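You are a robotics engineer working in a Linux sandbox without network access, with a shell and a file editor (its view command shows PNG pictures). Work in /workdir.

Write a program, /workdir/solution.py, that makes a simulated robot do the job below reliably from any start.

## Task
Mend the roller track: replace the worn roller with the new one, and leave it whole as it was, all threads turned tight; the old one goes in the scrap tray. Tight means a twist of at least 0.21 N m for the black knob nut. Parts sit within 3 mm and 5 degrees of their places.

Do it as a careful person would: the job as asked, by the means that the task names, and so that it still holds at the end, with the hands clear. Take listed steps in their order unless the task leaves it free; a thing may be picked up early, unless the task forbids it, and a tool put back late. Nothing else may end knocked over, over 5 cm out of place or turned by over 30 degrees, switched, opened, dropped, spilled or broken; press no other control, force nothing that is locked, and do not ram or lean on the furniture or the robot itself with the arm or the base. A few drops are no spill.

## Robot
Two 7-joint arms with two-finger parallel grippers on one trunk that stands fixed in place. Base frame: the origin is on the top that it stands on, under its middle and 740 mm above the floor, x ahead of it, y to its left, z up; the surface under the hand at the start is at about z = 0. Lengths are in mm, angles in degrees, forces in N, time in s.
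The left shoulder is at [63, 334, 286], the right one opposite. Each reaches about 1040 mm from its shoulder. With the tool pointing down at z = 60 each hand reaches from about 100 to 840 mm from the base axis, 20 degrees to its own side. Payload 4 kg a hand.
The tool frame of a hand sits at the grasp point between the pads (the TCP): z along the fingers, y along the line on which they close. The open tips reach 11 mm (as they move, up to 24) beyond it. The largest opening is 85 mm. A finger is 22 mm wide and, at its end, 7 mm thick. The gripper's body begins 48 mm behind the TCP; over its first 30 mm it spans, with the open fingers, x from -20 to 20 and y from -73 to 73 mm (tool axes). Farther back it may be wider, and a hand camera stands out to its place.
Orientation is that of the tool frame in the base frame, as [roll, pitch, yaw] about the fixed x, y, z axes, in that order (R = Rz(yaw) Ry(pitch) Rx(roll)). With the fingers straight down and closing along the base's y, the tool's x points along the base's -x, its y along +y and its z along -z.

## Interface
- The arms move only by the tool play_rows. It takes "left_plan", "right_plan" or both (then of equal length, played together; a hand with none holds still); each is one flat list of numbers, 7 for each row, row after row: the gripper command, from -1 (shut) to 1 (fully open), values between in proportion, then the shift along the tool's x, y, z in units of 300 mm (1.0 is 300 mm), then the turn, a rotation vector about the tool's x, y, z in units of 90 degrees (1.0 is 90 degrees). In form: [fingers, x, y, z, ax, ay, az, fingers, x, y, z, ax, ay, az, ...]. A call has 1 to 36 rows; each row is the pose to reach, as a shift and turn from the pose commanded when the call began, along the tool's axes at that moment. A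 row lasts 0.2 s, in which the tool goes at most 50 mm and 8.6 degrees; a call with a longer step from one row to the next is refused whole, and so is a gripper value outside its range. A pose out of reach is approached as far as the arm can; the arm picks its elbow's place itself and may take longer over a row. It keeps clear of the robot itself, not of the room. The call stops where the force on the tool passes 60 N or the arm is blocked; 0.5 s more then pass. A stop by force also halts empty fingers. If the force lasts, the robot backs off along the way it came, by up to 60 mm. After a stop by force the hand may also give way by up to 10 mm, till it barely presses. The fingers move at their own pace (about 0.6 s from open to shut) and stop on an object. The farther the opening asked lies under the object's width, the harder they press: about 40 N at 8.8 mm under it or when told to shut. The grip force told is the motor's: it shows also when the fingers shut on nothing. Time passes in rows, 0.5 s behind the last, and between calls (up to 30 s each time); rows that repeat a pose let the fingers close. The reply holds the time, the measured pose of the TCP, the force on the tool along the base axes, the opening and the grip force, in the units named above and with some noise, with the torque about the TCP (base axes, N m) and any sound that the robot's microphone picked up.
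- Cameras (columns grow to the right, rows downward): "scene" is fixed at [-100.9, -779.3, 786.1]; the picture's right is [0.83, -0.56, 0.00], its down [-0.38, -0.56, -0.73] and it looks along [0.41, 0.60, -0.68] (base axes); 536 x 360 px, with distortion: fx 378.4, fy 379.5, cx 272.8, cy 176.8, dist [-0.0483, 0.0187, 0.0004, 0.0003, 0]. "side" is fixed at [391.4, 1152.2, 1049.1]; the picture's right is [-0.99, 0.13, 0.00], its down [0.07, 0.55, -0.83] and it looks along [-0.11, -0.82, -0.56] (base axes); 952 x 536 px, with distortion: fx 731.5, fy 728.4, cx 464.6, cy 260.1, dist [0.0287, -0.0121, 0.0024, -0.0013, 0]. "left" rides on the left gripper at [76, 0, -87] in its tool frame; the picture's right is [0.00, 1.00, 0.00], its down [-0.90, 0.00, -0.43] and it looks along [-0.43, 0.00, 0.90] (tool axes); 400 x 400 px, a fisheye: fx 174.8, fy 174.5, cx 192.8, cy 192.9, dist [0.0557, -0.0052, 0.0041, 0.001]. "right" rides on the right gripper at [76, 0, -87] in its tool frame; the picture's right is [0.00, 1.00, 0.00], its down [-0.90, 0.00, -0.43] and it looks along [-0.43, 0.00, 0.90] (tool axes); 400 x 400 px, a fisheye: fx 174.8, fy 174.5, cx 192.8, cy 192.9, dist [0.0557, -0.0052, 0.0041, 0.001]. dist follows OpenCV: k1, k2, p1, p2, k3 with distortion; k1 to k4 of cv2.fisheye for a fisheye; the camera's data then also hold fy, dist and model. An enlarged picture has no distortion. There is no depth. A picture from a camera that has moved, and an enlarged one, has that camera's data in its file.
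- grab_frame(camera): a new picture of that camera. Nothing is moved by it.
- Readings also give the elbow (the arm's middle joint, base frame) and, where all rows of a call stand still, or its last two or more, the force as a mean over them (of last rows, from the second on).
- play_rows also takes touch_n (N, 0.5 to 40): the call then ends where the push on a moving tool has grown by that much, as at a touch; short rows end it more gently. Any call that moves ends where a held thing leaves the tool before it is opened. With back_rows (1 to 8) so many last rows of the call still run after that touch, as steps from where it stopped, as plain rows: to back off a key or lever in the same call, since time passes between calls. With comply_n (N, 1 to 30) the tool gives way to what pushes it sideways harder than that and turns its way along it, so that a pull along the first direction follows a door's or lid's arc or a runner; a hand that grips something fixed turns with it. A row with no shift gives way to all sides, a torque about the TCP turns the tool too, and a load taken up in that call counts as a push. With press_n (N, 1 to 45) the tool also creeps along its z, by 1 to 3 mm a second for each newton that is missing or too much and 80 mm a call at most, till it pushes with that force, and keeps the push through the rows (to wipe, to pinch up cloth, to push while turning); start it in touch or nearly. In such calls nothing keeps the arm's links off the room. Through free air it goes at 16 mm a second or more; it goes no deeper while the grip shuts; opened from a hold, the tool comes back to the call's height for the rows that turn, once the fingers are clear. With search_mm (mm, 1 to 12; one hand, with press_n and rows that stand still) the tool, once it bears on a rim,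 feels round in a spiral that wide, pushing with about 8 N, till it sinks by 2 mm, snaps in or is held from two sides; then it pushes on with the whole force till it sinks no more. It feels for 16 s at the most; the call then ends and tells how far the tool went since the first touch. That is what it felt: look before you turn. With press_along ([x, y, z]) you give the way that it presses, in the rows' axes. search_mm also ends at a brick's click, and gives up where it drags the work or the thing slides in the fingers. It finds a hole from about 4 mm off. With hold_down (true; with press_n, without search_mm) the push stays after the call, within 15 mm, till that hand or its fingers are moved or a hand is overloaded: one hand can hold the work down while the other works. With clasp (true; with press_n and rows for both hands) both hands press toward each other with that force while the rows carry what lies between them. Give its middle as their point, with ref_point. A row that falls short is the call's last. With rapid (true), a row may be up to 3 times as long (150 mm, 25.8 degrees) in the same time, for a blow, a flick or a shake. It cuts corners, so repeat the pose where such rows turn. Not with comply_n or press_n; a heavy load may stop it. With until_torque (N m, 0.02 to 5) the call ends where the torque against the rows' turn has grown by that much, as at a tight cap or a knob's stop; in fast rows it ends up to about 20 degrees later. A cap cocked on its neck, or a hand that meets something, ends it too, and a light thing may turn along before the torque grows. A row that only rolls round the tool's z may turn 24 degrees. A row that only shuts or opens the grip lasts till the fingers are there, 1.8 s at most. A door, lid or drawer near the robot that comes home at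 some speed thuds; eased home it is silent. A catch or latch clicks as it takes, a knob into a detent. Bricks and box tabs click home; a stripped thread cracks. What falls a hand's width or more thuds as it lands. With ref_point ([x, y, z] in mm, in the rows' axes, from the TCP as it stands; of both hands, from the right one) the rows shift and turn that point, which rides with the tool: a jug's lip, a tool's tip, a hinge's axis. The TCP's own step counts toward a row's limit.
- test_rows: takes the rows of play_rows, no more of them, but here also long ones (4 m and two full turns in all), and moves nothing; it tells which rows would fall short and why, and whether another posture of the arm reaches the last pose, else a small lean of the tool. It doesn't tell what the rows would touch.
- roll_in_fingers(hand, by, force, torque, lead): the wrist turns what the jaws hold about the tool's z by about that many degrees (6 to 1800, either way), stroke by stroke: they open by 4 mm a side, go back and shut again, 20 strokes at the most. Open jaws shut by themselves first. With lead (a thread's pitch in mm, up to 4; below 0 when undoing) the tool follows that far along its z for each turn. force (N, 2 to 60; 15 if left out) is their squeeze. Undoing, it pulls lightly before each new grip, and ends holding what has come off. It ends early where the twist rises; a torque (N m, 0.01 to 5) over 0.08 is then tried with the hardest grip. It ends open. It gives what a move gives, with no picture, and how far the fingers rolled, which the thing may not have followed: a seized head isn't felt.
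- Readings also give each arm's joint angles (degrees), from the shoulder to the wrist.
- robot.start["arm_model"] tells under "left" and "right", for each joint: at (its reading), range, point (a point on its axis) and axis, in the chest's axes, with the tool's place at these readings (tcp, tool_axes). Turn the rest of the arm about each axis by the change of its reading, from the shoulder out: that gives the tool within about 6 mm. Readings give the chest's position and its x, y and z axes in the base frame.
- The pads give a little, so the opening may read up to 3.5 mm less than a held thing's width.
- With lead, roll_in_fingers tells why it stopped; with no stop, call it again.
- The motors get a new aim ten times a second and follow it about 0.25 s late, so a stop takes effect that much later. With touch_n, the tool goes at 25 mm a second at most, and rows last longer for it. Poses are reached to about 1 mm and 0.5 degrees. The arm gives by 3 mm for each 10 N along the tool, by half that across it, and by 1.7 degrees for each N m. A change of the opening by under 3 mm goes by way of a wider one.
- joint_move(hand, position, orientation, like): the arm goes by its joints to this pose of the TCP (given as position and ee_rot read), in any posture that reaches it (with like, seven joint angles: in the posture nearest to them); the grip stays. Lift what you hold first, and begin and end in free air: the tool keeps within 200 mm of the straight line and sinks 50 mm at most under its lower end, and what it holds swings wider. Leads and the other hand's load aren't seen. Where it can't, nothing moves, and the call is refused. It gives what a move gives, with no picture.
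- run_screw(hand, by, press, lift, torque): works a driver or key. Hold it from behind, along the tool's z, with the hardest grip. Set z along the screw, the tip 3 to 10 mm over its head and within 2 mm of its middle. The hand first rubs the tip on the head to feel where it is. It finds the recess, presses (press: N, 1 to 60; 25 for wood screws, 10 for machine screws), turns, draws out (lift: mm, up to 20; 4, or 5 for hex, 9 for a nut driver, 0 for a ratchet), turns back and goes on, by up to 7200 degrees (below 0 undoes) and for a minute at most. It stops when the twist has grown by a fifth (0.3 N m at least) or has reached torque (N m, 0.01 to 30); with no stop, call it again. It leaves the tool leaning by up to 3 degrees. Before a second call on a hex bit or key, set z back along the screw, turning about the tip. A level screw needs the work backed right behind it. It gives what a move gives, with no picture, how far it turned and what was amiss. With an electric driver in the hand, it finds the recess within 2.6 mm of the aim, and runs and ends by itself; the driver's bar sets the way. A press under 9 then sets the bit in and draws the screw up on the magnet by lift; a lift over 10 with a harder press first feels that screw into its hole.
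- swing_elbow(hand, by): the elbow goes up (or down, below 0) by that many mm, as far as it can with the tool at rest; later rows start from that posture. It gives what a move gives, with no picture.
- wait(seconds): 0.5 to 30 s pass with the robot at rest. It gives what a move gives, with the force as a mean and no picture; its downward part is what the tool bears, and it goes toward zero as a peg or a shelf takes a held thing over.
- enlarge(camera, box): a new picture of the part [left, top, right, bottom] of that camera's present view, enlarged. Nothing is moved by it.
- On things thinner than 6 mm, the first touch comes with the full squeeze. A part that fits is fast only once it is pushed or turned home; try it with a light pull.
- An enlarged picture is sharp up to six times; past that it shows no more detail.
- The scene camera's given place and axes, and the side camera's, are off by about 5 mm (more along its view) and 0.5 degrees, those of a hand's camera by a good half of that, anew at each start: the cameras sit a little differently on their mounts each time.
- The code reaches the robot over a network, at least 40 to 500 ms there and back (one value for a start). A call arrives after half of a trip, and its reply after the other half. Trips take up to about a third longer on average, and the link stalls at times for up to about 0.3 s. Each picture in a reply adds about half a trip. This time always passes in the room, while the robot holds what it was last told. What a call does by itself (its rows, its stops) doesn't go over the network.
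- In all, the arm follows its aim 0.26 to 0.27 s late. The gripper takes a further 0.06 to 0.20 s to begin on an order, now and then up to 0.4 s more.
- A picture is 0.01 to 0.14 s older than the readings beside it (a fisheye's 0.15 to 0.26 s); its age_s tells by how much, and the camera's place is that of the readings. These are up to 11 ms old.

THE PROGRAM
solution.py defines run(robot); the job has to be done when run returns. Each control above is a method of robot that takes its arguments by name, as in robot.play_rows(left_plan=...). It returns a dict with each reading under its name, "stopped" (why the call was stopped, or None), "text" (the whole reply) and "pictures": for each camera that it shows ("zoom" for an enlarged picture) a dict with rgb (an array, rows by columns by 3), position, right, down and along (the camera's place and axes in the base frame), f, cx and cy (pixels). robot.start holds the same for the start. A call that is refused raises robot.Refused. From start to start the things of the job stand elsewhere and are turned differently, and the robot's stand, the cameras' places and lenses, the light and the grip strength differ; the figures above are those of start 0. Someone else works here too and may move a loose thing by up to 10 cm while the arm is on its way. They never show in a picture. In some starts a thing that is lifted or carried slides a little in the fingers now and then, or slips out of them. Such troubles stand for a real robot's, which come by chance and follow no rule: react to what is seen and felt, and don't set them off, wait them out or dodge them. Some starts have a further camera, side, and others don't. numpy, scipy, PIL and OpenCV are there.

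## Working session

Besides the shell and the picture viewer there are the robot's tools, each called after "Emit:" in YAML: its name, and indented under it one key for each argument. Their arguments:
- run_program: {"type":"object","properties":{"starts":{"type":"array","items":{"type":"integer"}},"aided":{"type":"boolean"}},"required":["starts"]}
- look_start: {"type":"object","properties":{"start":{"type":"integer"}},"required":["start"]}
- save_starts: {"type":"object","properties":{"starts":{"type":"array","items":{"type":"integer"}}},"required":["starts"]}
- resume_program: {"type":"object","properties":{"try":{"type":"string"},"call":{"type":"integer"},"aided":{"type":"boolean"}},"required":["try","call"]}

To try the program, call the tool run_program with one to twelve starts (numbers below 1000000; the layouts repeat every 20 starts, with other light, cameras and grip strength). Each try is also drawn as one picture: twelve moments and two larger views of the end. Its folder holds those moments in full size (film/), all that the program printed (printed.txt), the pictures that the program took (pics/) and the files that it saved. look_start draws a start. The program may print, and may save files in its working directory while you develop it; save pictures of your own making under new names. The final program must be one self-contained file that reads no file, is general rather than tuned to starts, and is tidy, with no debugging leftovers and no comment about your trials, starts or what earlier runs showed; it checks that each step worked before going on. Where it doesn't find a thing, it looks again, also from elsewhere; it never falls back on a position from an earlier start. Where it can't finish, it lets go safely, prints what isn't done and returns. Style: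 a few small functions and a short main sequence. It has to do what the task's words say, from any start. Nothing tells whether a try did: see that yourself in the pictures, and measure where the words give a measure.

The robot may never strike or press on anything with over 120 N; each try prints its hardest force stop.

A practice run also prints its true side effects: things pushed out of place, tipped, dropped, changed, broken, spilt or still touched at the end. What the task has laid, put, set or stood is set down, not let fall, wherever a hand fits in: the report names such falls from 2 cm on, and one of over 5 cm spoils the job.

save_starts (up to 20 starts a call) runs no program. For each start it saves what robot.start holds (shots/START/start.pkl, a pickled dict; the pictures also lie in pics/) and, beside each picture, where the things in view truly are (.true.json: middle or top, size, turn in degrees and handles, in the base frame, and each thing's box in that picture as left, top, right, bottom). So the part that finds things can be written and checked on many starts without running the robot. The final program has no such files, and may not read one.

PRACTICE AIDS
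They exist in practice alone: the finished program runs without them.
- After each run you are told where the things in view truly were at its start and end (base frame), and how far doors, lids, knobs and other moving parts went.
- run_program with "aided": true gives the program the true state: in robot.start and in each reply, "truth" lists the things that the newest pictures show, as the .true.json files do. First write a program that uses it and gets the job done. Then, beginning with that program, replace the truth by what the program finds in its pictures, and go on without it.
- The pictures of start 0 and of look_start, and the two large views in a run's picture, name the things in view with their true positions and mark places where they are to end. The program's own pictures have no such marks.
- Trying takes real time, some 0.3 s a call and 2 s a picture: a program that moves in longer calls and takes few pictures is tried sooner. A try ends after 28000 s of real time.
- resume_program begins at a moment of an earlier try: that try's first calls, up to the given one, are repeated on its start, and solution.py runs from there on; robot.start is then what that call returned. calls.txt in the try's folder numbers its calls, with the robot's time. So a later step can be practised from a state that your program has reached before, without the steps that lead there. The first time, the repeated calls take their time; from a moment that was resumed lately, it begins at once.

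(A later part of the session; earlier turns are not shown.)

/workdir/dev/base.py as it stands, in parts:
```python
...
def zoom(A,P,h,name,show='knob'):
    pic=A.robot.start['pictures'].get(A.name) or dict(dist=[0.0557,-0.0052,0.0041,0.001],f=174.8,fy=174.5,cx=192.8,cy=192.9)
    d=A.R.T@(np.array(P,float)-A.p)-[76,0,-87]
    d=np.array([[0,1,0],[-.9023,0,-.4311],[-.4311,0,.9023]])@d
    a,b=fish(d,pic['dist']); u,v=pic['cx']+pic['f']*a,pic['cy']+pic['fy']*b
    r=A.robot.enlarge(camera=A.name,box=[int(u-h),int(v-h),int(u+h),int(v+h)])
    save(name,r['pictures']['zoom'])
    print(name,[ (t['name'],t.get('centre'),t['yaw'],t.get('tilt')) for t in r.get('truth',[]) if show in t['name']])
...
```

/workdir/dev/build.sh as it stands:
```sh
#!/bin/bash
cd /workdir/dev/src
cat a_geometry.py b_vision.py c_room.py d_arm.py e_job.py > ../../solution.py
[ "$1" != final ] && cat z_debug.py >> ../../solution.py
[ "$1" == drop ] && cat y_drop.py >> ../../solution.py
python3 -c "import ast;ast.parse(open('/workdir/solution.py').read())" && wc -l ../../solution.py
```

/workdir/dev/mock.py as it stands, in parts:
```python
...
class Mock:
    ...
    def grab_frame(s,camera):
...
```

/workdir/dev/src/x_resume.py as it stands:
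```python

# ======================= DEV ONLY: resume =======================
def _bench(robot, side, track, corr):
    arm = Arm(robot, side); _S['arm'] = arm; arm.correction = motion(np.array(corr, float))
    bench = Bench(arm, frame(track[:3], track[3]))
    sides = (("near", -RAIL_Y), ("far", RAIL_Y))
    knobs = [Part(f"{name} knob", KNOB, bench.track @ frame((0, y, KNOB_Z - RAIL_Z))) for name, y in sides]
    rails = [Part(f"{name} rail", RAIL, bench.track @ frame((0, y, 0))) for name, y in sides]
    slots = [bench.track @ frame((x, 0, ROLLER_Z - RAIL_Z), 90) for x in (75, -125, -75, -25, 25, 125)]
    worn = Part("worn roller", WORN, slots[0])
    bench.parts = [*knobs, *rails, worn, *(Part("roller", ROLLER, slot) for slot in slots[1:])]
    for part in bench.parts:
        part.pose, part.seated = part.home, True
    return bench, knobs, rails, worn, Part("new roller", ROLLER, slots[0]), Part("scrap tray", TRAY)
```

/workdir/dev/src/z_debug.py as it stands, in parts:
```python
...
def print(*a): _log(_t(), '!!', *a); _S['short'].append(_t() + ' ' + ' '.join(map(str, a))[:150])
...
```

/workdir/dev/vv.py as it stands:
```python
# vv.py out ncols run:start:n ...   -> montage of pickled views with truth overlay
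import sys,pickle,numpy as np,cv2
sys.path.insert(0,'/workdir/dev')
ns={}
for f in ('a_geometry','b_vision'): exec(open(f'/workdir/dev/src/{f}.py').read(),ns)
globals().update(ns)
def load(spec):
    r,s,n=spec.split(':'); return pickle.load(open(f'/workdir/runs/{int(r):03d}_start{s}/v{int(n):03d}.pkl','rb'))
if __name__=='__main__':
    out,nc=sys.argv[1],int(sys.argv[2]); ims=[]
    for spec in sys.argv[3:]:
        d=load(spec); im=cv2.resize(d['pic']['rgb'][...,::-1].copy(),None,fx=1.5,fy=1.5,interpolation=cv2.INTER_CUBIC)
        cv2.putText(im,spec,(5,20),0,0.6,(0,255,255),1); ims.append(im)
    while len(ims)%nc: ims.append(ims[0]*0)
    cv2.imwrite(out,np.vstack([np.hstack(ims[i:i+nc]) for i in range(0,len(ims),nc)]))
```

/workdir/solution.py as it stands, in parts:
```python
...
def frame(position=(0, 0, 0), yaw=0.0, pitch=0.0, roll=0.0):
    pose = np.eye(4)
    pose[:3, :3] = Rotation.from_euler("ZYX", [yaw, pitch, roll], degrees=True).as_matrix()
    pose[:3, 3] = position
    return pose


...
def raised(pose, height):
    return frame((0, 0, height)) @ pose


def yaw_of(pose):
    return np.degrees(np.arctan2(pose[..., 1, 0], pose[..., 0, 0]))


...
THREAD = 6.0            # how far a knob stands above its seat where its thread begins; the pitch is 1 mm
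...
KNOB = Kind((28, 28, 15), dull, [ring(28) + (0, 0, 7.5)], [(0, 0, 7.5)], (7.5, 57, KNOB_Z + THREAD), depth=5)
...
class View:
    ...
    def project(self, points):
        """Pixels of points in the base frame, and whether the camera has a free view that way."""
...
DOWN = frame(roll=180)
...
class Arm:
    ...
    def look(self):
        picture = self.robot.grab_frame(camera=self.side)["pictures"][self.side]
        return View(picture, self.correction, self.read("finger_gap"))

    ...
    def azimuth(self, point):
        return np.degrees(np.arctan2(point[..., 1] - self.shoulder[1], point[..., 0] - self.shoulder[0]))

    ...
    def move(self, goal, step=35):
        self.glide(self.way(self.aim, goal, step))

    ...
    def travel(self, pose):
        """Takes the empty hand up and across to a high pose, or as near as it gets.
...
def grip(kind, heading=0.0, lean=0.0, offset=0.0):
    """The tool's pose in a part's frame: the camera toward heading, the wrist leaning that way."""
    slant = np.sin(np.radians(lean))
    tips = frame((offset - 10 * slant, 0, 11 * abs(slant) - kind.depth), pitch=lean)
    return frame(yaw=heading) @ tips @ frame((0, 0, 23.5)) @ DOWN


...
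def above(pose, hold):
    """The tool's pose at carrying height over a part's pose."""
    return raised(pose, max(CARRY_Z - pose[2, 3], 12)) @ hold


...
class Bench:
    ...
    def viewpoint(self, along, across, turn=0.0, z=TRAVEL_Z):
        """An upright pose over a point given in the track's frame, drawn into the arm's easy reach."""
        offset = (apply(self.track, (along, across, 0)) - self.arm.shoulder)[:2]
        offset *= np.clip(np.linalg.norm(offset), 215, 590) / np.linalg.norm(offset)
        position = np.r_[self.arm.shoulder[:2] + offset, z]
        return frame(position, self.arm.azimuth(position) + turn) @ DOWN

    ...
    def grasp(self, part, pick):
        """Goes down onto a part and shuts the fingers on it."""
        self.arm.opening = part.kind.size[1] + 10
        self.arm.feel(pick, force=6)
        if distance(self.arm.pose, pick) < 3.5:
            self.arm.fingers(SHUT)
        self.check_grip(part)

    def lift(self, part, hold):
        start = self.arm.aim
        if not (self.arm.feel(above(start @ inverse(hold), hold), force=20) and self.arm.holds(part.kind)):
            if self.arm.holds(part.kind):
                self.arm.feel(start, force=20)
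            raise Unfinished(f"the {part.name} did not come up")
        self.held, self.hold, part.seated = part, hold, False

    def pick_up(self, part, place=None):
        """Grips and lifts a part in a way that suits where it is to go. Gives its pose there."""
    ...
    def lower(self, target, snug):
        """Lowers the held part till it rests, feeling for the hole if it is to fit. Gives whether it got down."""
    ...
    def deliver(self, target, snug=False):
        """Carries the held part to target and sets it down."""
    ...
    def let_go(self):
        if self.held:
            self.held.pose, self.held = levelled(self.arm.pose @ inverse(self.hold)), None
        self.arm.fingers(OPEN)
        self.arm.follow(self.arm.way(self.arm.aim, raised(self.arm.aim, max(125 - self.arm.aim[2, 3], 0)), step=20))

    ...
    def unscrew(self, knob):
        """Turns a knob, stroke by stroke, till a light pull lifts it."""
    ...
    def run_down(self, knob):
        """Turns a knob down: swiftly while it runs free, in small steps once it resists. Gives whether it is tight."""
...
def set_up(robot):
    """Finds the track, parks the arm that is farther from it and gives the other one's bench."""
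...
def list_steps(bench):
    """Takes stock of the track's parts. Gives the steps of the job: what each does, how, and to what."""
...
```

View /tmp/k.png

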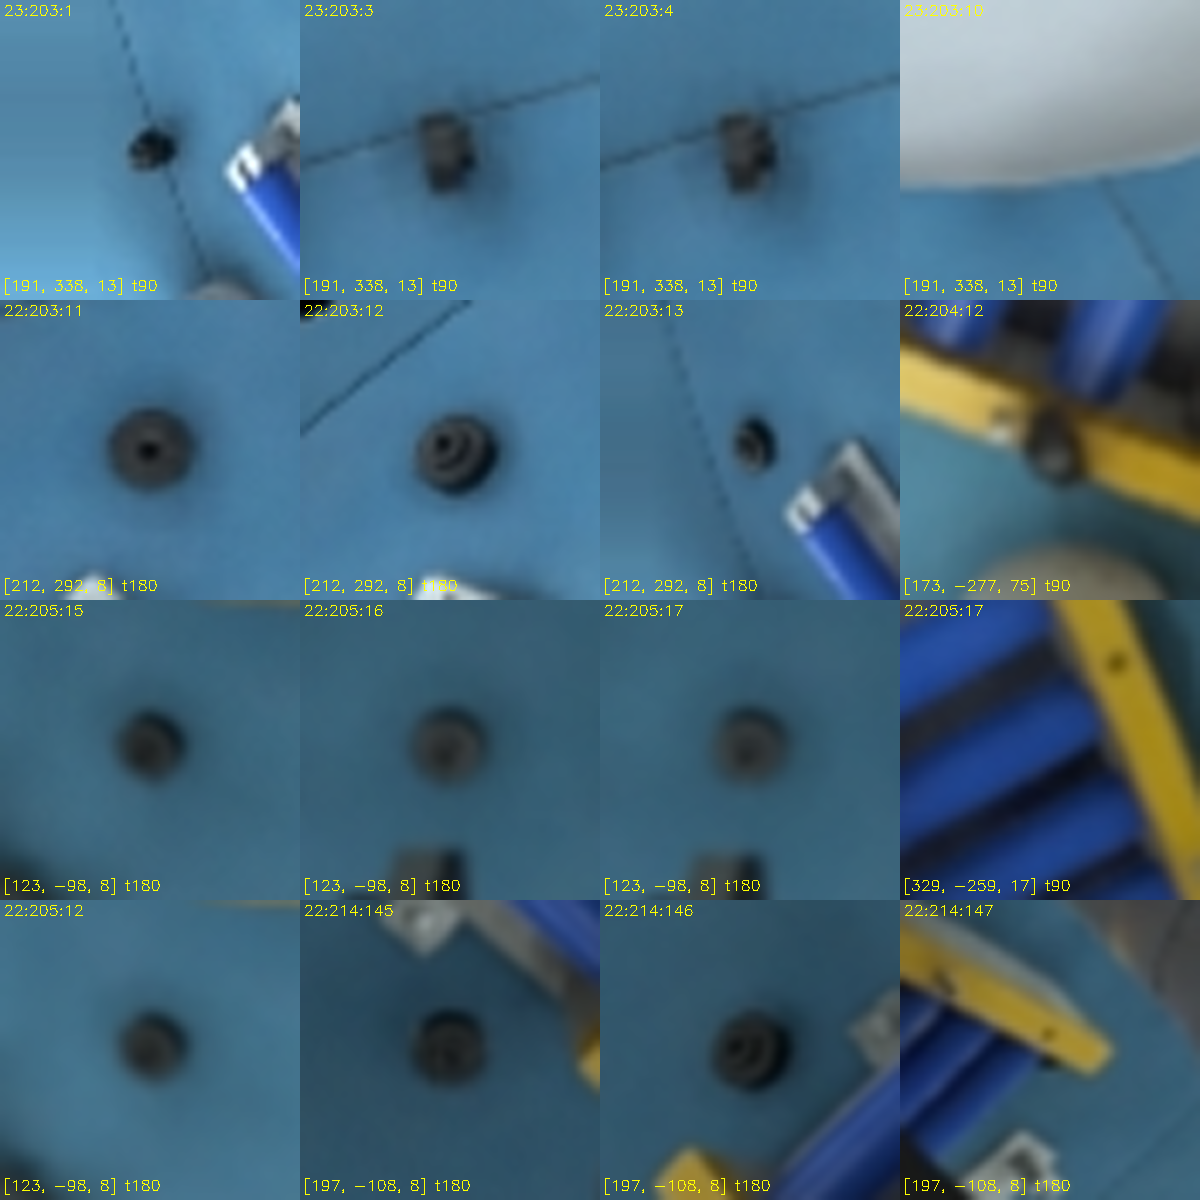

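```bash
cd /workdir && dev/build.sh final && cat dev/src/x_resume.py >> solution.py && cat >> solution.py <<'E'
def run(robot):
    bench, knobs, rails, worn, new, tray = _bench(robot, "right", (240.2, -60.5, 54, -90.1), [0.77, 0.57, -6.58, 0.24, 0.06, 0.02])
    arm = bench.arm
    arm.travel(bench.viewpoint(-270, -40))
    T = [t for t in robot.grab_frame(camera="right")["truth"] if "knob" in t["name"] and t["centre"][2] < 30]
    print(T)
    c = np.array(T[0]["centre"], float)
    out = []
    for back, z, lean in ((76, 60, 0), (20, 45, 0), (-40, 45, 0), (-20, 45, 20)):
        az = arm.azimuth(c)
        pose = frame((c[0], c[1], z), az) @ frame((-back, 0, 0), pitch=lean) @ DOWN
        arm.move(pose)
        v = arm.look()
        p, _ = v.project(c)
        r = robot.enlarge(camera="right", box=[int(p[0] - 33), int(p[1] - 33), int(p[0] + 33), int(p[1] + 33)])
        out.append((r["pictures"]["zoom"], r.get("truth")))
    pickle.dump(out, open("zoom.pkl", "wb"))
E
cat dev/src/z_debug.py >> solution.py
```

```text
982 ../../solution.py
```

Emit:
resume_program:
  try: "022_start203"
  call: 56
  aided: true

```text
start 203: the program ran to its end; ended at 209 s after 12 calls; force stops 0; side effects: none; picture: runs/024_start203/film.png
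truly, at the start (base frame, mm): roller middle [240.0, 65.0, 36.0], turned -90.0 degrees; roller middle [240.0, 15.0, 36.0], turned -90.0 degrees; roller middle [240.0, -35.0, 36.0], turned -90.0 degrees; roller middle [240.0, -85.0, 36.0], turned -90.0 degrees; roller middle [129.0, 192.0, 28.0], turned -61.0 degrees; roller middle [240.0, -185.0, 36.0], turned -90.0 degrees; guide rail middle [172.0, -60.0, 54.0], turned -90.0 degrees; guide rail middle [308.0, -60.0, 54.0], turned -90.0 degrees; black knob nut middle [172.0, -60.0, 70.0], turned -90.0 degrees; black knob nut middle [308.0, -60.0, 70.0], turned -90.0 degrees; worn roller middle [240.0, -135.0, 36.0], turned -90.0 degrees; scrap tray top [250.0, -360.0, 4.0], turned -90.0 degrees; leaflet middle [482.0, -10.0, 133.0], turned -87.0 degrees; scrap tray middle [250.0, -360.0, 18.0], turned -90.0 degrees
truly, at the end (base frame, mm): roller middle [240.0, 65.0, 36.0], turned -90.0 degrees; roller middle [240.0, 15.0, 36.0], turned -90.0 degrees; roller middle [240.0, -35.0, 36.0], turned -90.0 degrees; roller middle [240.0, -85.0, 36.0], turned -90.0 degrees; roller middle [129.0, 192.0, 28.0], turned -61.0 degrees; roller middle [240.0, -185.0, 36.0], turned -90.0 degrees; guide rail middle [172.0, -60.0, 54.0], turned -90.0 degrees; guide rail middle [308.0, -60.0, 54.0], turned -90.0 degrees; black knob nut middle [191.0, 338.0, 13.0], turned -96.0 degrees; black knob nut middle [308.0, -60.0, 70.0], turned -90.0 degrees; worn roller middle [240.0, -135.0, 36.0], turned -90.0 degrees; scrap tray top [250.0, -360.0, 4.0], turned -90.0 degrees; signal lamp middle [320.0, 470.0, 45.0], turned -90.0 degrees; thumb nut middle [175.0, 545.0, 8.0], turned -90.0 degrees; spacer sleeve middle [240.0, 550.0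, 15.0], turned -90.0 degrees; contact head middle [320.0, 520.0, 29.0], turned -90.0 degrees
 198.4 [{'name': 'black knob nut', 'centre': [191.0, 338.0, 13.0], 'size': [28.0, 28.0, 15.0], 'yaw': -96.0, 'tilt': 90, 'foot_top_z': [-5.0, 31.0]}]
t)
         ~~~~^^^^^^^
  File "solution.py", line 1008, in run
    arm.move(pose)
    ~~~~~~~~^^^^^^
  File "solution.py", line 462, in move
    self.glide(self.way(self.aim, goal, step))
    ~~~~~~~~~~^^^^^^^^^^^^^^^^^^^^^^^^^^^^^^^^
  File "solution.py", line 457, in glide
    raise Unfinished("the arm did not get where it was sent")
<run_path>.Unfinished: the arm did not get where it was sent
 
END  208.8 searches 0
```

```bash
cd /workdir && grep -n 'track guess' runs/022_start205/log.txt | cut -c1-220; awk '$2>255 && $2<275' runs/022_start205/calls.txt; sed -i 's/(240.2, -60.5, 54, -90.1), \[0.77, 0.57, -6.58, 0.24, 0.06, 0.02\]/(290, -310, 54, -90), [0]*6/; s/(76, 60, 0), (20, 45, 0), (-40, 45, 0), (-20, 45, 20)/(76, 70, 0), (0, 50, 0), (-30, 50, 0), (0, 50, 30)/' solution.py
```

```text
4:  37.6   fit v004 track guess [ 292. -308.   54.  -88.    0.    0.] -> [ 290.  -309.6   54.   -89.9    0.     0. ] sup 0.81 None [0.78, 2.33, 2.31, 0.1, -0.08, -0.04]
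68 257.1 s play_rows
69 258.4 s play_rows
70 259.3 s play_rows
71 261.2 s play_rows
72 263.9 s joint_move
73 264.0 s grab_frame
74 267.5 s joint_move
75 267.7 s grab_frame
76 270.9 s joint_move
77 271.1 s grab_frame
```

Emit:
resume_program:
  try: "022_start205"
  call: 76
  aided: true

```text
start 205: the program ran to its end; ended at 273 s after 2 calls; force stops 0; side effects: none; picture: runs/025_start205/film.png
truly, at the start (base frame, mm): roller middle [290.0, -185.0, 36.0], turned -90.0 degrees; roller middle [290.0, -235.0, 36.0], turned -90.0 degrees; roller middle [290.0, -285.0, 36.0], turned -90.0 degrees; roller middle [290.0, -335.0, 36.0], turned -90.0 degrees; roller middle [317.0, -32.0, 28.0], turned -57.0 degrees; roller middle [290.0, -435.0, 36.0], turned -90.0 degrees; guide rail middle [222.0, -310.0, 54.0], turned -90.0 degrees; guide rail middle [358.0, -310.0, 54.0], turned -90.0 degrees; black knob nut middle [222.0, -310.0, 70.0], turned -90.0 degrees; black knob nut middle [358.0, -310.0, 70.0], turned -90.0 degrees; worn roller middle [290.0, -385.0, 36.0], turned -90.0 degrees; scrap tray top [300.0, -610.0, 4.0], turned -90.0 degrees; leaflet middle [604.0, -433.0, 133.0], turned -93.0 degrees; roller rest middle [317.0, -31.0, 17.0], turned -57.0 degrees; scrap tray middle [300.0, -610.0, 18.0], turned -90.0 degrees; signal lamp middle [370.0, 220.0, 45.0], turned -90.0 degrees
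truly, at the end (base frame, mm): roller middle [290.0, -185.0, 36.0], turned -90.0 degrees; roller middle [290.0, -235.0, 36.0], turned -90.0 degrees; roller middle [290.0, -285.0, 36.0], turned -90.0 degrees; roller middle [290.0, -335.0, 36.0], turned -90.0 degrees; roller middle [317.0, -32.0, 28.0], turned -57.0 degrees; roller middle [290.0, -435.0, 36.0], turned -90.0 degrees; guide rail middle [222.0, -310.0, 54.0], turned -90.0 degrees; guide rail middle [358.0, -310.0, 54.0], turned -90.0 degrees; black knob nut middle [222.0, -310.0, 76.0], turned -83.0 degrees; black knob nut middle [358.0, -310.0, 70.0], turned -90.0 degrees; worn roller middle [290.0, -385.0, 36.0], turned -90.0 degrees; scrap tray top [300.0, -610.0, 4.0], turned -90.0 degrees; roller rest middle [317.0, -31.0, 17.0], turned -57.0 degrees; signal lamp middle [370.0, 220.0, 45.0], turned -90.0 degrees; contact head middle [370.0, 270.0, 29.0], turned -90.0 degrees; yellow cell nest middle [275.0, 842.0, 6.0], turned -90.0 degrees
 273.0 []
Traceback (most recent call last):
  File "solution.py", line 1085, in run
    try: _run(robot)
         ~~~~^^^^^^^
  File "solution.py", line 1003, in run
    c = np.array(T[0]["centre"], float)
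                 ~^^^
IndexError: list index out of range
 
END  273.0 searches 0
```

```bash
cd /workdir && dev/build.sh final && cat >> solution.py <<'E'
def _knob(robot):
    T = [t for t in robot.grab_frame(camera="right")["truth"] if "knob" in t["name"] and t["centre"][2] < 30]
    print(T)
    return T[0]
def _zooms(bench, out):
    arm, robot = bench.arm, bench.arm.robot
    c = np.array(_knob(robot)["centre"], float)
    for back, z, lean, turn in ((0, 118, 0, 0), (0, 118, 0, 90), (-30, 60, 0, 0), (0, 50, 35, 0)):
        pose = frame((c[0], c[1], z), arm.azimuth(c) + turn) @ frame((-back, 0, 0), pitch=lean) @ DOWN
        arm.move(pose)
        v = arm.look()
        p, _ = v.project(c)
        r = robot.enlarge(camera="right", box=[int(p[0] - 33), int(p[1] - 33), int(p[0] + 33), int(p[1] + 33)])
        out.append((r["pictures"]["zoom"], r.get("truth")))
    arm.move(frame((c[0], c[1], 125), arm.azimuth(c)) @ DOWN)
    pickle.dump(out, open("zoom.pkl", "wb"))
def run(robot):
    bench = set_up(robot); todo = list_steps(bench); arm = bench.arm
    k = todo[0][1]
    bench.unscrew(k)
    spot = frame((330, -480, 7.5), arm.azimuth(np.array([330, -480.])) + 90)
    bench.deliver(spot)
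    out = []
    _zooms(bench, out)
    for z, z2, depth in ((7.5, 13, 7), (13, 7.5, 8)):
        c = _knob(robot)["centre"]
        src = frame((c[0], c[1], z), yaw_of(spot))
        hold = frame((0, 0, 5 - depth)) @ grip(KNOB, 0, -45, -5)
        arm.move(above(src, hold))
        bench.grasp(k, src @ hold)
        bench.lift(k, hold)
        bench.hold = frame(pitch=90) @ hold
        tgt = frame((c[0], c[1], z2), yaw_of(spot))
        arm.move(above(tgt, bench.hold))
        bench.lower(tgt, False)
        bench.let_go()
        arm.move(frame((c[0], c[1], 125), arm.azimuth(np.array(c))) @ DOWN)
        _zooms(bench, out)
    t = _knob(robot)
    k.pose = frame(t["centre"])
    bench.deliver(bench.pick_up(k, raised(k.home, THREAD)), snug=True)
    k.seated = True
    print(bench.run_down(k), k.turns)
    bench.let_go()
    print([t for t in robot.grab_frame(camera="right")["truth"] if "knob" in t["name"]])
E
cat dev/src/z_debug.py >> solution.py
```

```text
982 ../../solution.py
```

Emit:
run_program:
  starts: [6]
  aided: true

```text
start 6: the program ran to its end; ended at 191 s after 60 calls; force stops 0; side effects: none; picture: runs/026_start6/film.png
truly, at the start (base frame, mm): roller middle [290.0, 115.0, 36.0], turned -90.0 degrees; roller middle [290.0, 65.0, 36.0], turned -90.0 degrees; roller middle [290.0, 15.0, 36.0], turned -90.0 degrees; roller middle [290.0, -35.0, 36.0], turned -90.0 degrees; roller middle [206.0, 275.0, 28.0], turned -72.0 degrees; roller middle [290.0, -135.0, 36.0], turned -90.0 degrees; guide rail middle [222.0, -10.0, 54.0], turned -90.0 degrees; guide rail middle [358.0, -10.0, 54.0], turned -90.0 degrees; black knob nut middle [222.0, -10.0, 70.0], turned -90.0 degrees; black knob nut middle [358.0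, -10.0, 70.0], turned -90.0 degrees; worn roller middle [290.0, -85.0, 36.0], turned -90.0 degrees; scrap tray top [300.0, -310.0, 4.0], turned -90.0 degrees; leaflet middle [501.0, 21.0, 133.0], turned -90.0 degrees; scrap tray middle [300.0, -310.0, 18.0], turned -90.0 degrees; signal lamp middle [370.0, 520.0, 45.0], turned -90.0 degrees; roller rest middle [206.0, 276.0, 17.0], turned -72.0 degrees
truly, at the end (base frame, mm): roller middle [290.0, 115.0, 36.0], turned -90.0 degrees; roller middle [290.0, 65.0, 36.0], turned -90.0 degrees; roller middle [290.0, 15.0, 36.0], turned -90.0 degrees; roller middle [290.0, -35.0, 36.0], turned -90.0 degrees; roller middle [206.0, 275.0, 28.0], turned -72.0 degrees; roller middle [290.0, -135.0, 36.0], turned -90.0 degrees; guide rail middle [222.0, -10.0, 54.0], turned -90.0 degrees; guide rail middle [358.0, -10.0, 54.0], turned -90.0 degrees; black knob nut middle [330.0, -480.0, 8.0], turned -177.0 degrees; black knob nut middle [358.0, -10.0, 70.0], turned -90.0 degrees; worn roller middle [290.0, -85.0, 36.0], turned -90.0 degrees; scrap tray top [300.0, -310.0, 4.0], turned -90.0 degrees; scrap tray middle [300.0, -310.0, 18.0], turned -90.0 degrees; thumb nut middle [225.0, 595.0, 8.0], turned -90.0 degrees; spacer sleeve middle [290.0, 600.0, 15.0], turned -90.0 degrees; contact head middle [370.0, 620.0, 29.0], turned -90.0 degrees
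 171.0 [{'name': 'black knob nut', 'centre': [330.0, -480.0, 8.0], 'size': [28.0, 28.0, 15.0], 'yaw': -177.0, 'tilt': 0, 'foot_top_z': [0.0, 15.0]}]
 187.4 [{'name': 'black knob nut', 'centre': [330.0, -480.0, 8.0], 'size': [28.0, 28.0, 15.0], 'yaw': -177.0, 'tilt': 0, 'foot_top_z': [0.0, 15.0]}]
  File "solution.py", line 1011, in run
    arm.move(above(src, hold))
    ~~~~~~~~^^^^^^^^^^^^^^^^^^
  File "solution.py", line 462, in move
    self.glide(self.way(self.aim, goal, step))
    ~~~~~~~~~~^^^^^^^^^^^^^^^^^^^^^^^^^^^^^^^^
  File "solution.py", line 457, in glide
    raise Unfinished("the arm did not get where it was sent")
<run_path>.Unfinished: the arm did not get where it was sent
 
END  190.8 searches 0
```

```bash
cd /workdir && grep -v 'until_torque' runs/026_start6/log.txt | tail -22 | cut -c1-330 | grep -v '^ *File\|^ *[~^]'; tail -22 runs/026_start6/calls.txt | tr '\n' ';'; cat > dev/zm.py <<'E'
import pickle,sys,numpy as np,cv2
o=pickle.load(open(sys.argv[1]+'/zoom.pkl','rb')); ims=[]
for p,t in o:
    im=np.clip((p['rgb'][...,::-1]/255.)**0.6*255,0,255).astype(np.uint8); ims.append(cv2.resize(im,(330,330)))
print(o[0][0]['rgb'].shape,{k:v for k,v in o[0][0].items() if k!='rgb'})
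while len(ims)%4: ims.append(ims[0]*0)
cv2.imwrite('/tmp/z.png',np.vstack([np.hstack(ims[i:i+4]) for i in range(0,len(ims),4)]))
E
python3 dev/zm.py runs/026_start6
```

```text
  69.2    f 7 ['touch_n'] [221.2 -10.2  87.5 -76.8   0.1  -0.1] lag [ 0.3 -0.2  0.5] F [0.6, 0.1, 0.1] Tz 0.03 gap 38.2 0.0 J [  62   27   -1  121    0   32 -140]  
  70.5   take_hold near knob (0, 140)
 154.1    f 5 ['touch_n'] [222.3 -10.5 119.  203.2   0.1   0.1] lag [-0.8  0.1 -0.5] F [0.1, 0.0, 0.0] Tz 0.0 gap 27.3 46.3 J [ 16  48 -76 117  55  62  84]  
 167.6    f 33 ['touch_n'] [ 330.4 -479.5   25.8   61.1    0.1    0.2] lag [-0.4 -0.5 -4.8] F [-0.1, 1.3, 0.6] Tz 0.0 gap 27.3 45.4 J [-58  40 -40 131  59  29  31] stopped in row 33 (right hand): the force on the tool changed by as much as was asked; the commanded pose now lies on the row's li 
 167.6   lower  True
 171.0 !! [{'name': 'black knob nut', 'centre': [330.0, -480.0, 8.0], 'size': [28.0, 28.0, 15.0], 'yaw': -177.0, 'tilt': 0, 'foot_top_z': [0.0, 15.0]}]
 187.4 !! [{'name': 'black knob nut', 'centre': [330.0, -480.0, 8.0], 'size': [28.0, 28.0, 15.0], 'yaw': -177.0, 'tilt': 0, 'foot_top_z': [0.0, 15.0]}]
 190.8    f 18 [] [ 324.5 -488.9  121.4   28.   -28.    -0.6] lag [-1.6 -3.8 -4. ] F [-0.2, 0.1, 0.7] Tz 0.05 gap 37.8 0.0 J [-108   40  -70  136   29   21   48] stopped in row 13 (right hand): the arm was blocked (upper arm on something outside); the commanded pose is now the measured one 
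Traceback (most recent call last):
<run_path>.Unfinished: the arm did not get where it was sent

39 154.1 s play_rows;40 159.1 s play_rows;41 160.2 s play_rows;42 167.6 s play_rows;43 169.2 s play_rows;44 171.0 s play_rows;45 171.2 s grab_frame;46 174.6 s play_rows;47 174.8 s grab_frame;48 175.1 s enlarge;49 178.5 s play_rows;50 178.6 s grab_frame;51 178.9 s enlarge;52 182.3 s play_rows;53 182.5 s grab_frame;54 182.8 s enlarge;55 184.8 s play_rows;56 184.9 s grab_frame;57 185.2 s enlarge;58 187.4 s play_rows;59 187.6 s grab_frame;60 190.8 s play_rows;(400, 400, 3) {'position': array([ 395.3, -518.5,  205.9]), 'right': array([-0.4895, -0.872 , -0.0062]), 'down': array([-0.7896,  0.4403,  0.4275]), 'along': array([-0.37  ,  0.2142, -0.904 ]), 'f': 1029.1, 'cx': 204.6, 'cy': 272.9, 'age_s': 0.21}
```

View /tmp/z.png

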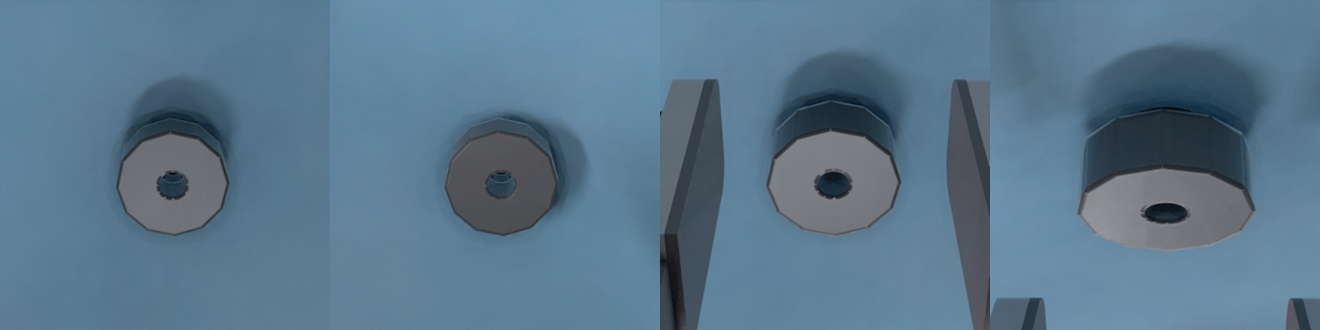

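```bash
cd /workdir/dev && cat pl.py && cat > lt.py <<'E'
# list loose parts in odd postures in the pictures of a run
import sys,glob,pickle,numpy as np
for d in sys.argv[1:]:
    last=None
    for f in sorted(glob.glob(d+'/v*.pkl')):
        v=pickle.load(open(f,'rb'))
        if v['tool'][2,3]<250: continue
        odd=sorted((t['name'],tuple(np.int32(t['centre']).tolist()),t['yaw'],t['tilt']) for t in v['truth'] or [] if 'centre' in t and (
            ('knob' in t['name'] and (t['tilt']>3 or 9<t['centre'][2]<68)) or ('rail' in t['name'] and (t['tilt']>1 or t['centre'][2] not in (8,54))) or
            (t['name'] in('roller','worn roller') and t['centre'][2] not in (36,28,18))))
        if odd!=last and odd: print(d[-12:],f[-7:-4],odd)
        last=odd or last
E
python3 lt.py ../runs/022_start* | cut -c1-250 | awk 'NR<70'
```

```text
# pl.py run start views part-spec : offline planning with a stub robot
import sys,time,pickle,importlib.util,numpy as np
spec=importlib.util.spec_from_file_location('sol','/workdir/solution.py'); S=importlib.util.module_from_spec(spec); sys.modules['sol']=S; spec.loader.exec_module(S)
from vv import load
class Stub:
    class Refused(Exception): pass
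    start={'right_position':[300,-300,320],'right_ee_rot':[180,0,0]}
def bench(r,s,ns):
    ds=[load(f'{r}:{s}:{n}') for n in ns]; d0=load(f'{r}:{s}:1')
    c=np.mean([t['centre'] for t in d0['truth'] if t['name']=='guide rail' and 'centre' in t],0)
    b=S.Bench(S.Arm(Stub(),'right'),S.frame(c,-90)); b.room=S.Room([S.View(d['pic'],d['corr'],d['gap']) for d in ds],b.track)
    b.approach=lambda *a:True
    return b
def show(b,p,place=None):
    t=time.time()
    try:
        src,hold,tg=b.choose(p,place); print(p.name,'pick',b.arm.coordinates(src@hold),'place',b.arm.coordinates(tg@hold),'%.1fs'%(time.time()-t))
    except S.Unfinished as e: print(e)
if __name__=='__main__':
    b=bench(19,4,(39,40,41)); home=b.track@S.frame((0,68,0))
    p=S.Part('far rail',S.RAIL,home,S.frame((349,-362.5,8),-85.1)); show(b,p,home); show(b,p)
    for s,ns in ((14,(14,15,16)),(3,(14,15,16)),(13,(14,15,16)),(4,(14,15,16)),(0,(14,15,16)),(16,(14,15,16))):
        b=bench(19,s,ns)
        for y in (-68,68):
            home=b.track@S.frame((0,y,0)); show(b,S.Part(f'{s} rail {y}',S.RAIL,home,home))
022_start200 019 [('guide rail', (287, -458, 43), -142.0, 0)]
022_start202 019 [('guide rail', (143, 102, 37), -50.0, 100)]
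022_start202 047 [('guide rail', (164, 137, 9), -90.0, 90)]
022_start202 052 [('guide rail', (164, 137, 9), -90.0, 90), ('guide rail', (374, -434, 12), -110.0, 55)]
022_start202 080 [('guide rail', (164, 137, 9), -90.0, 90), ('guide rail', (376, -435, 12), -109.0, 57)]
022_start202 097 [('guide rail', (164, 137, 9), -90.0, 90), ('guide rail', (434, -155, 8), -96.0, 180)]
022_start202 116 [('guide rail', (164, 137, 9), -90.0, 90), ('guide rail', (359, -11, 54), -90.0, 180)]
022_start202 121 [('guide rail', (161, 137, 9), -89.0, 90), ('guide rail', (359, -11, 54), -90.0, 180)]
022_start202 126 [('guide rail', (161, 136, 9), -89.0, 90), ('guide rail', (359, -11, 54), -90.0, 180)]
022_start202 135 [('guide rail', (162, 136, 9), -89.0, 90), ('guide rail', (359, -11, 54), -90.0, 180)]
022_start202 147 [('guide rail', (192, -3, 9), -93.0, 90), ('guide rail', (359, -11, 54), -90.0, 180)]
022_start203 011 [('black knob nut', (212, 292, 8), 95.0, 180)]
022_start203 031 [('black knob nut', (212, 292, 8), 95.0, 180), ('worn roller', (233, -284, 14), -91.0, 90)]
022_start204 011 [('black knob nut', (173, -277, 75), 50.0, 90)]
022_start205 011 [('black knob nut', (123, -98, 8), -150.0, 180)]
022_start205 017 [('black knob nut', (123, -98, 8), -150.0, 180), ('black knob nut', (329, -259, 17), -148.0, 90)]
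022_start207 034 [('black knob nut', (345, -693, 24), -104.0, 0)]
022_start207 044 [('black knob nut', (345, -693, 24), -104.0, 0), ('roller', (171, -21, 14), -76.0, 90)]
022_start209 027 [('guide rail', (196, -559, 55), -90.0, 7)]
022_start209 049 [('roller', (264, -216, 14), -93.0, 90)]
022_start214 029 [('guide rail', (197, -68, 37), -90.0, 10)]
022_start214 113 [('guide rail', (248, -418, 58), -90.0, 0)]
022_start214 140 [('black knob nut', (197, -108, 8), 16.0, 180)]
```

```bash
cd /workdir/dev && python3 vv.py /tmp/m.png 3 22:200:20 22:202:20 22:202:54 22:209:28 22:214:30 22:207:45 && python3 -c "
from vv import *
for s in ('22:200:20','22:202:20','22:209:28'): print([t for t in load(s)['truth'] if 'rail' in t['name']])"
```

```text
[{'name': 'guide rail', 'centre': [287.0, -458.0, 43.0], 'size': [320.0, 18.0, 16.0], 'yaw': -142.0, 'tilt': 0, 'foot_top_z': [35.0, 51.0]}, {'name': 'guide rail', 'centre': [358.0, -210.0, 54.0], 'size': [320.0, 18.0, 16.0], 'yaw': -90.0, 'tilt': 0, 'foot_top_z': [46.0, 62.0]}]
[{'name': 'guide rail', 'centre': [143.0, 102.0, 37.0], 'size': [320.0, 18.0, 16.0], 'yaw': -50.0, 'tilt': 100, 'foot_top_z': [0.0, 74.0]}, {'name': 'guide rail', 'centre': [358.0, -10.0, 54.0], 'size': [320.0, 18.0, 16.0], 'yaw': -90.0, 'tilt': 0, 'foot_top_z': [46.0, 62.0]}]
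[{'name': 'guide rail', 'centre': [139.0, -505.0, 8.0], 'size': [320.0, 18.0, 16.0], 'yaw': -89.0, 'tilt': 0, 'foot_top_z': [0.0, 16.0]}, {'name': 'guide rail', 'centre': [196.0, -559.0, 55.0], 'size': [320.0, 18.0, 16.0], 'yaw': -90.0, 'tilt': 7, 'foot_top_z': [28.0, 83.0]}]
```

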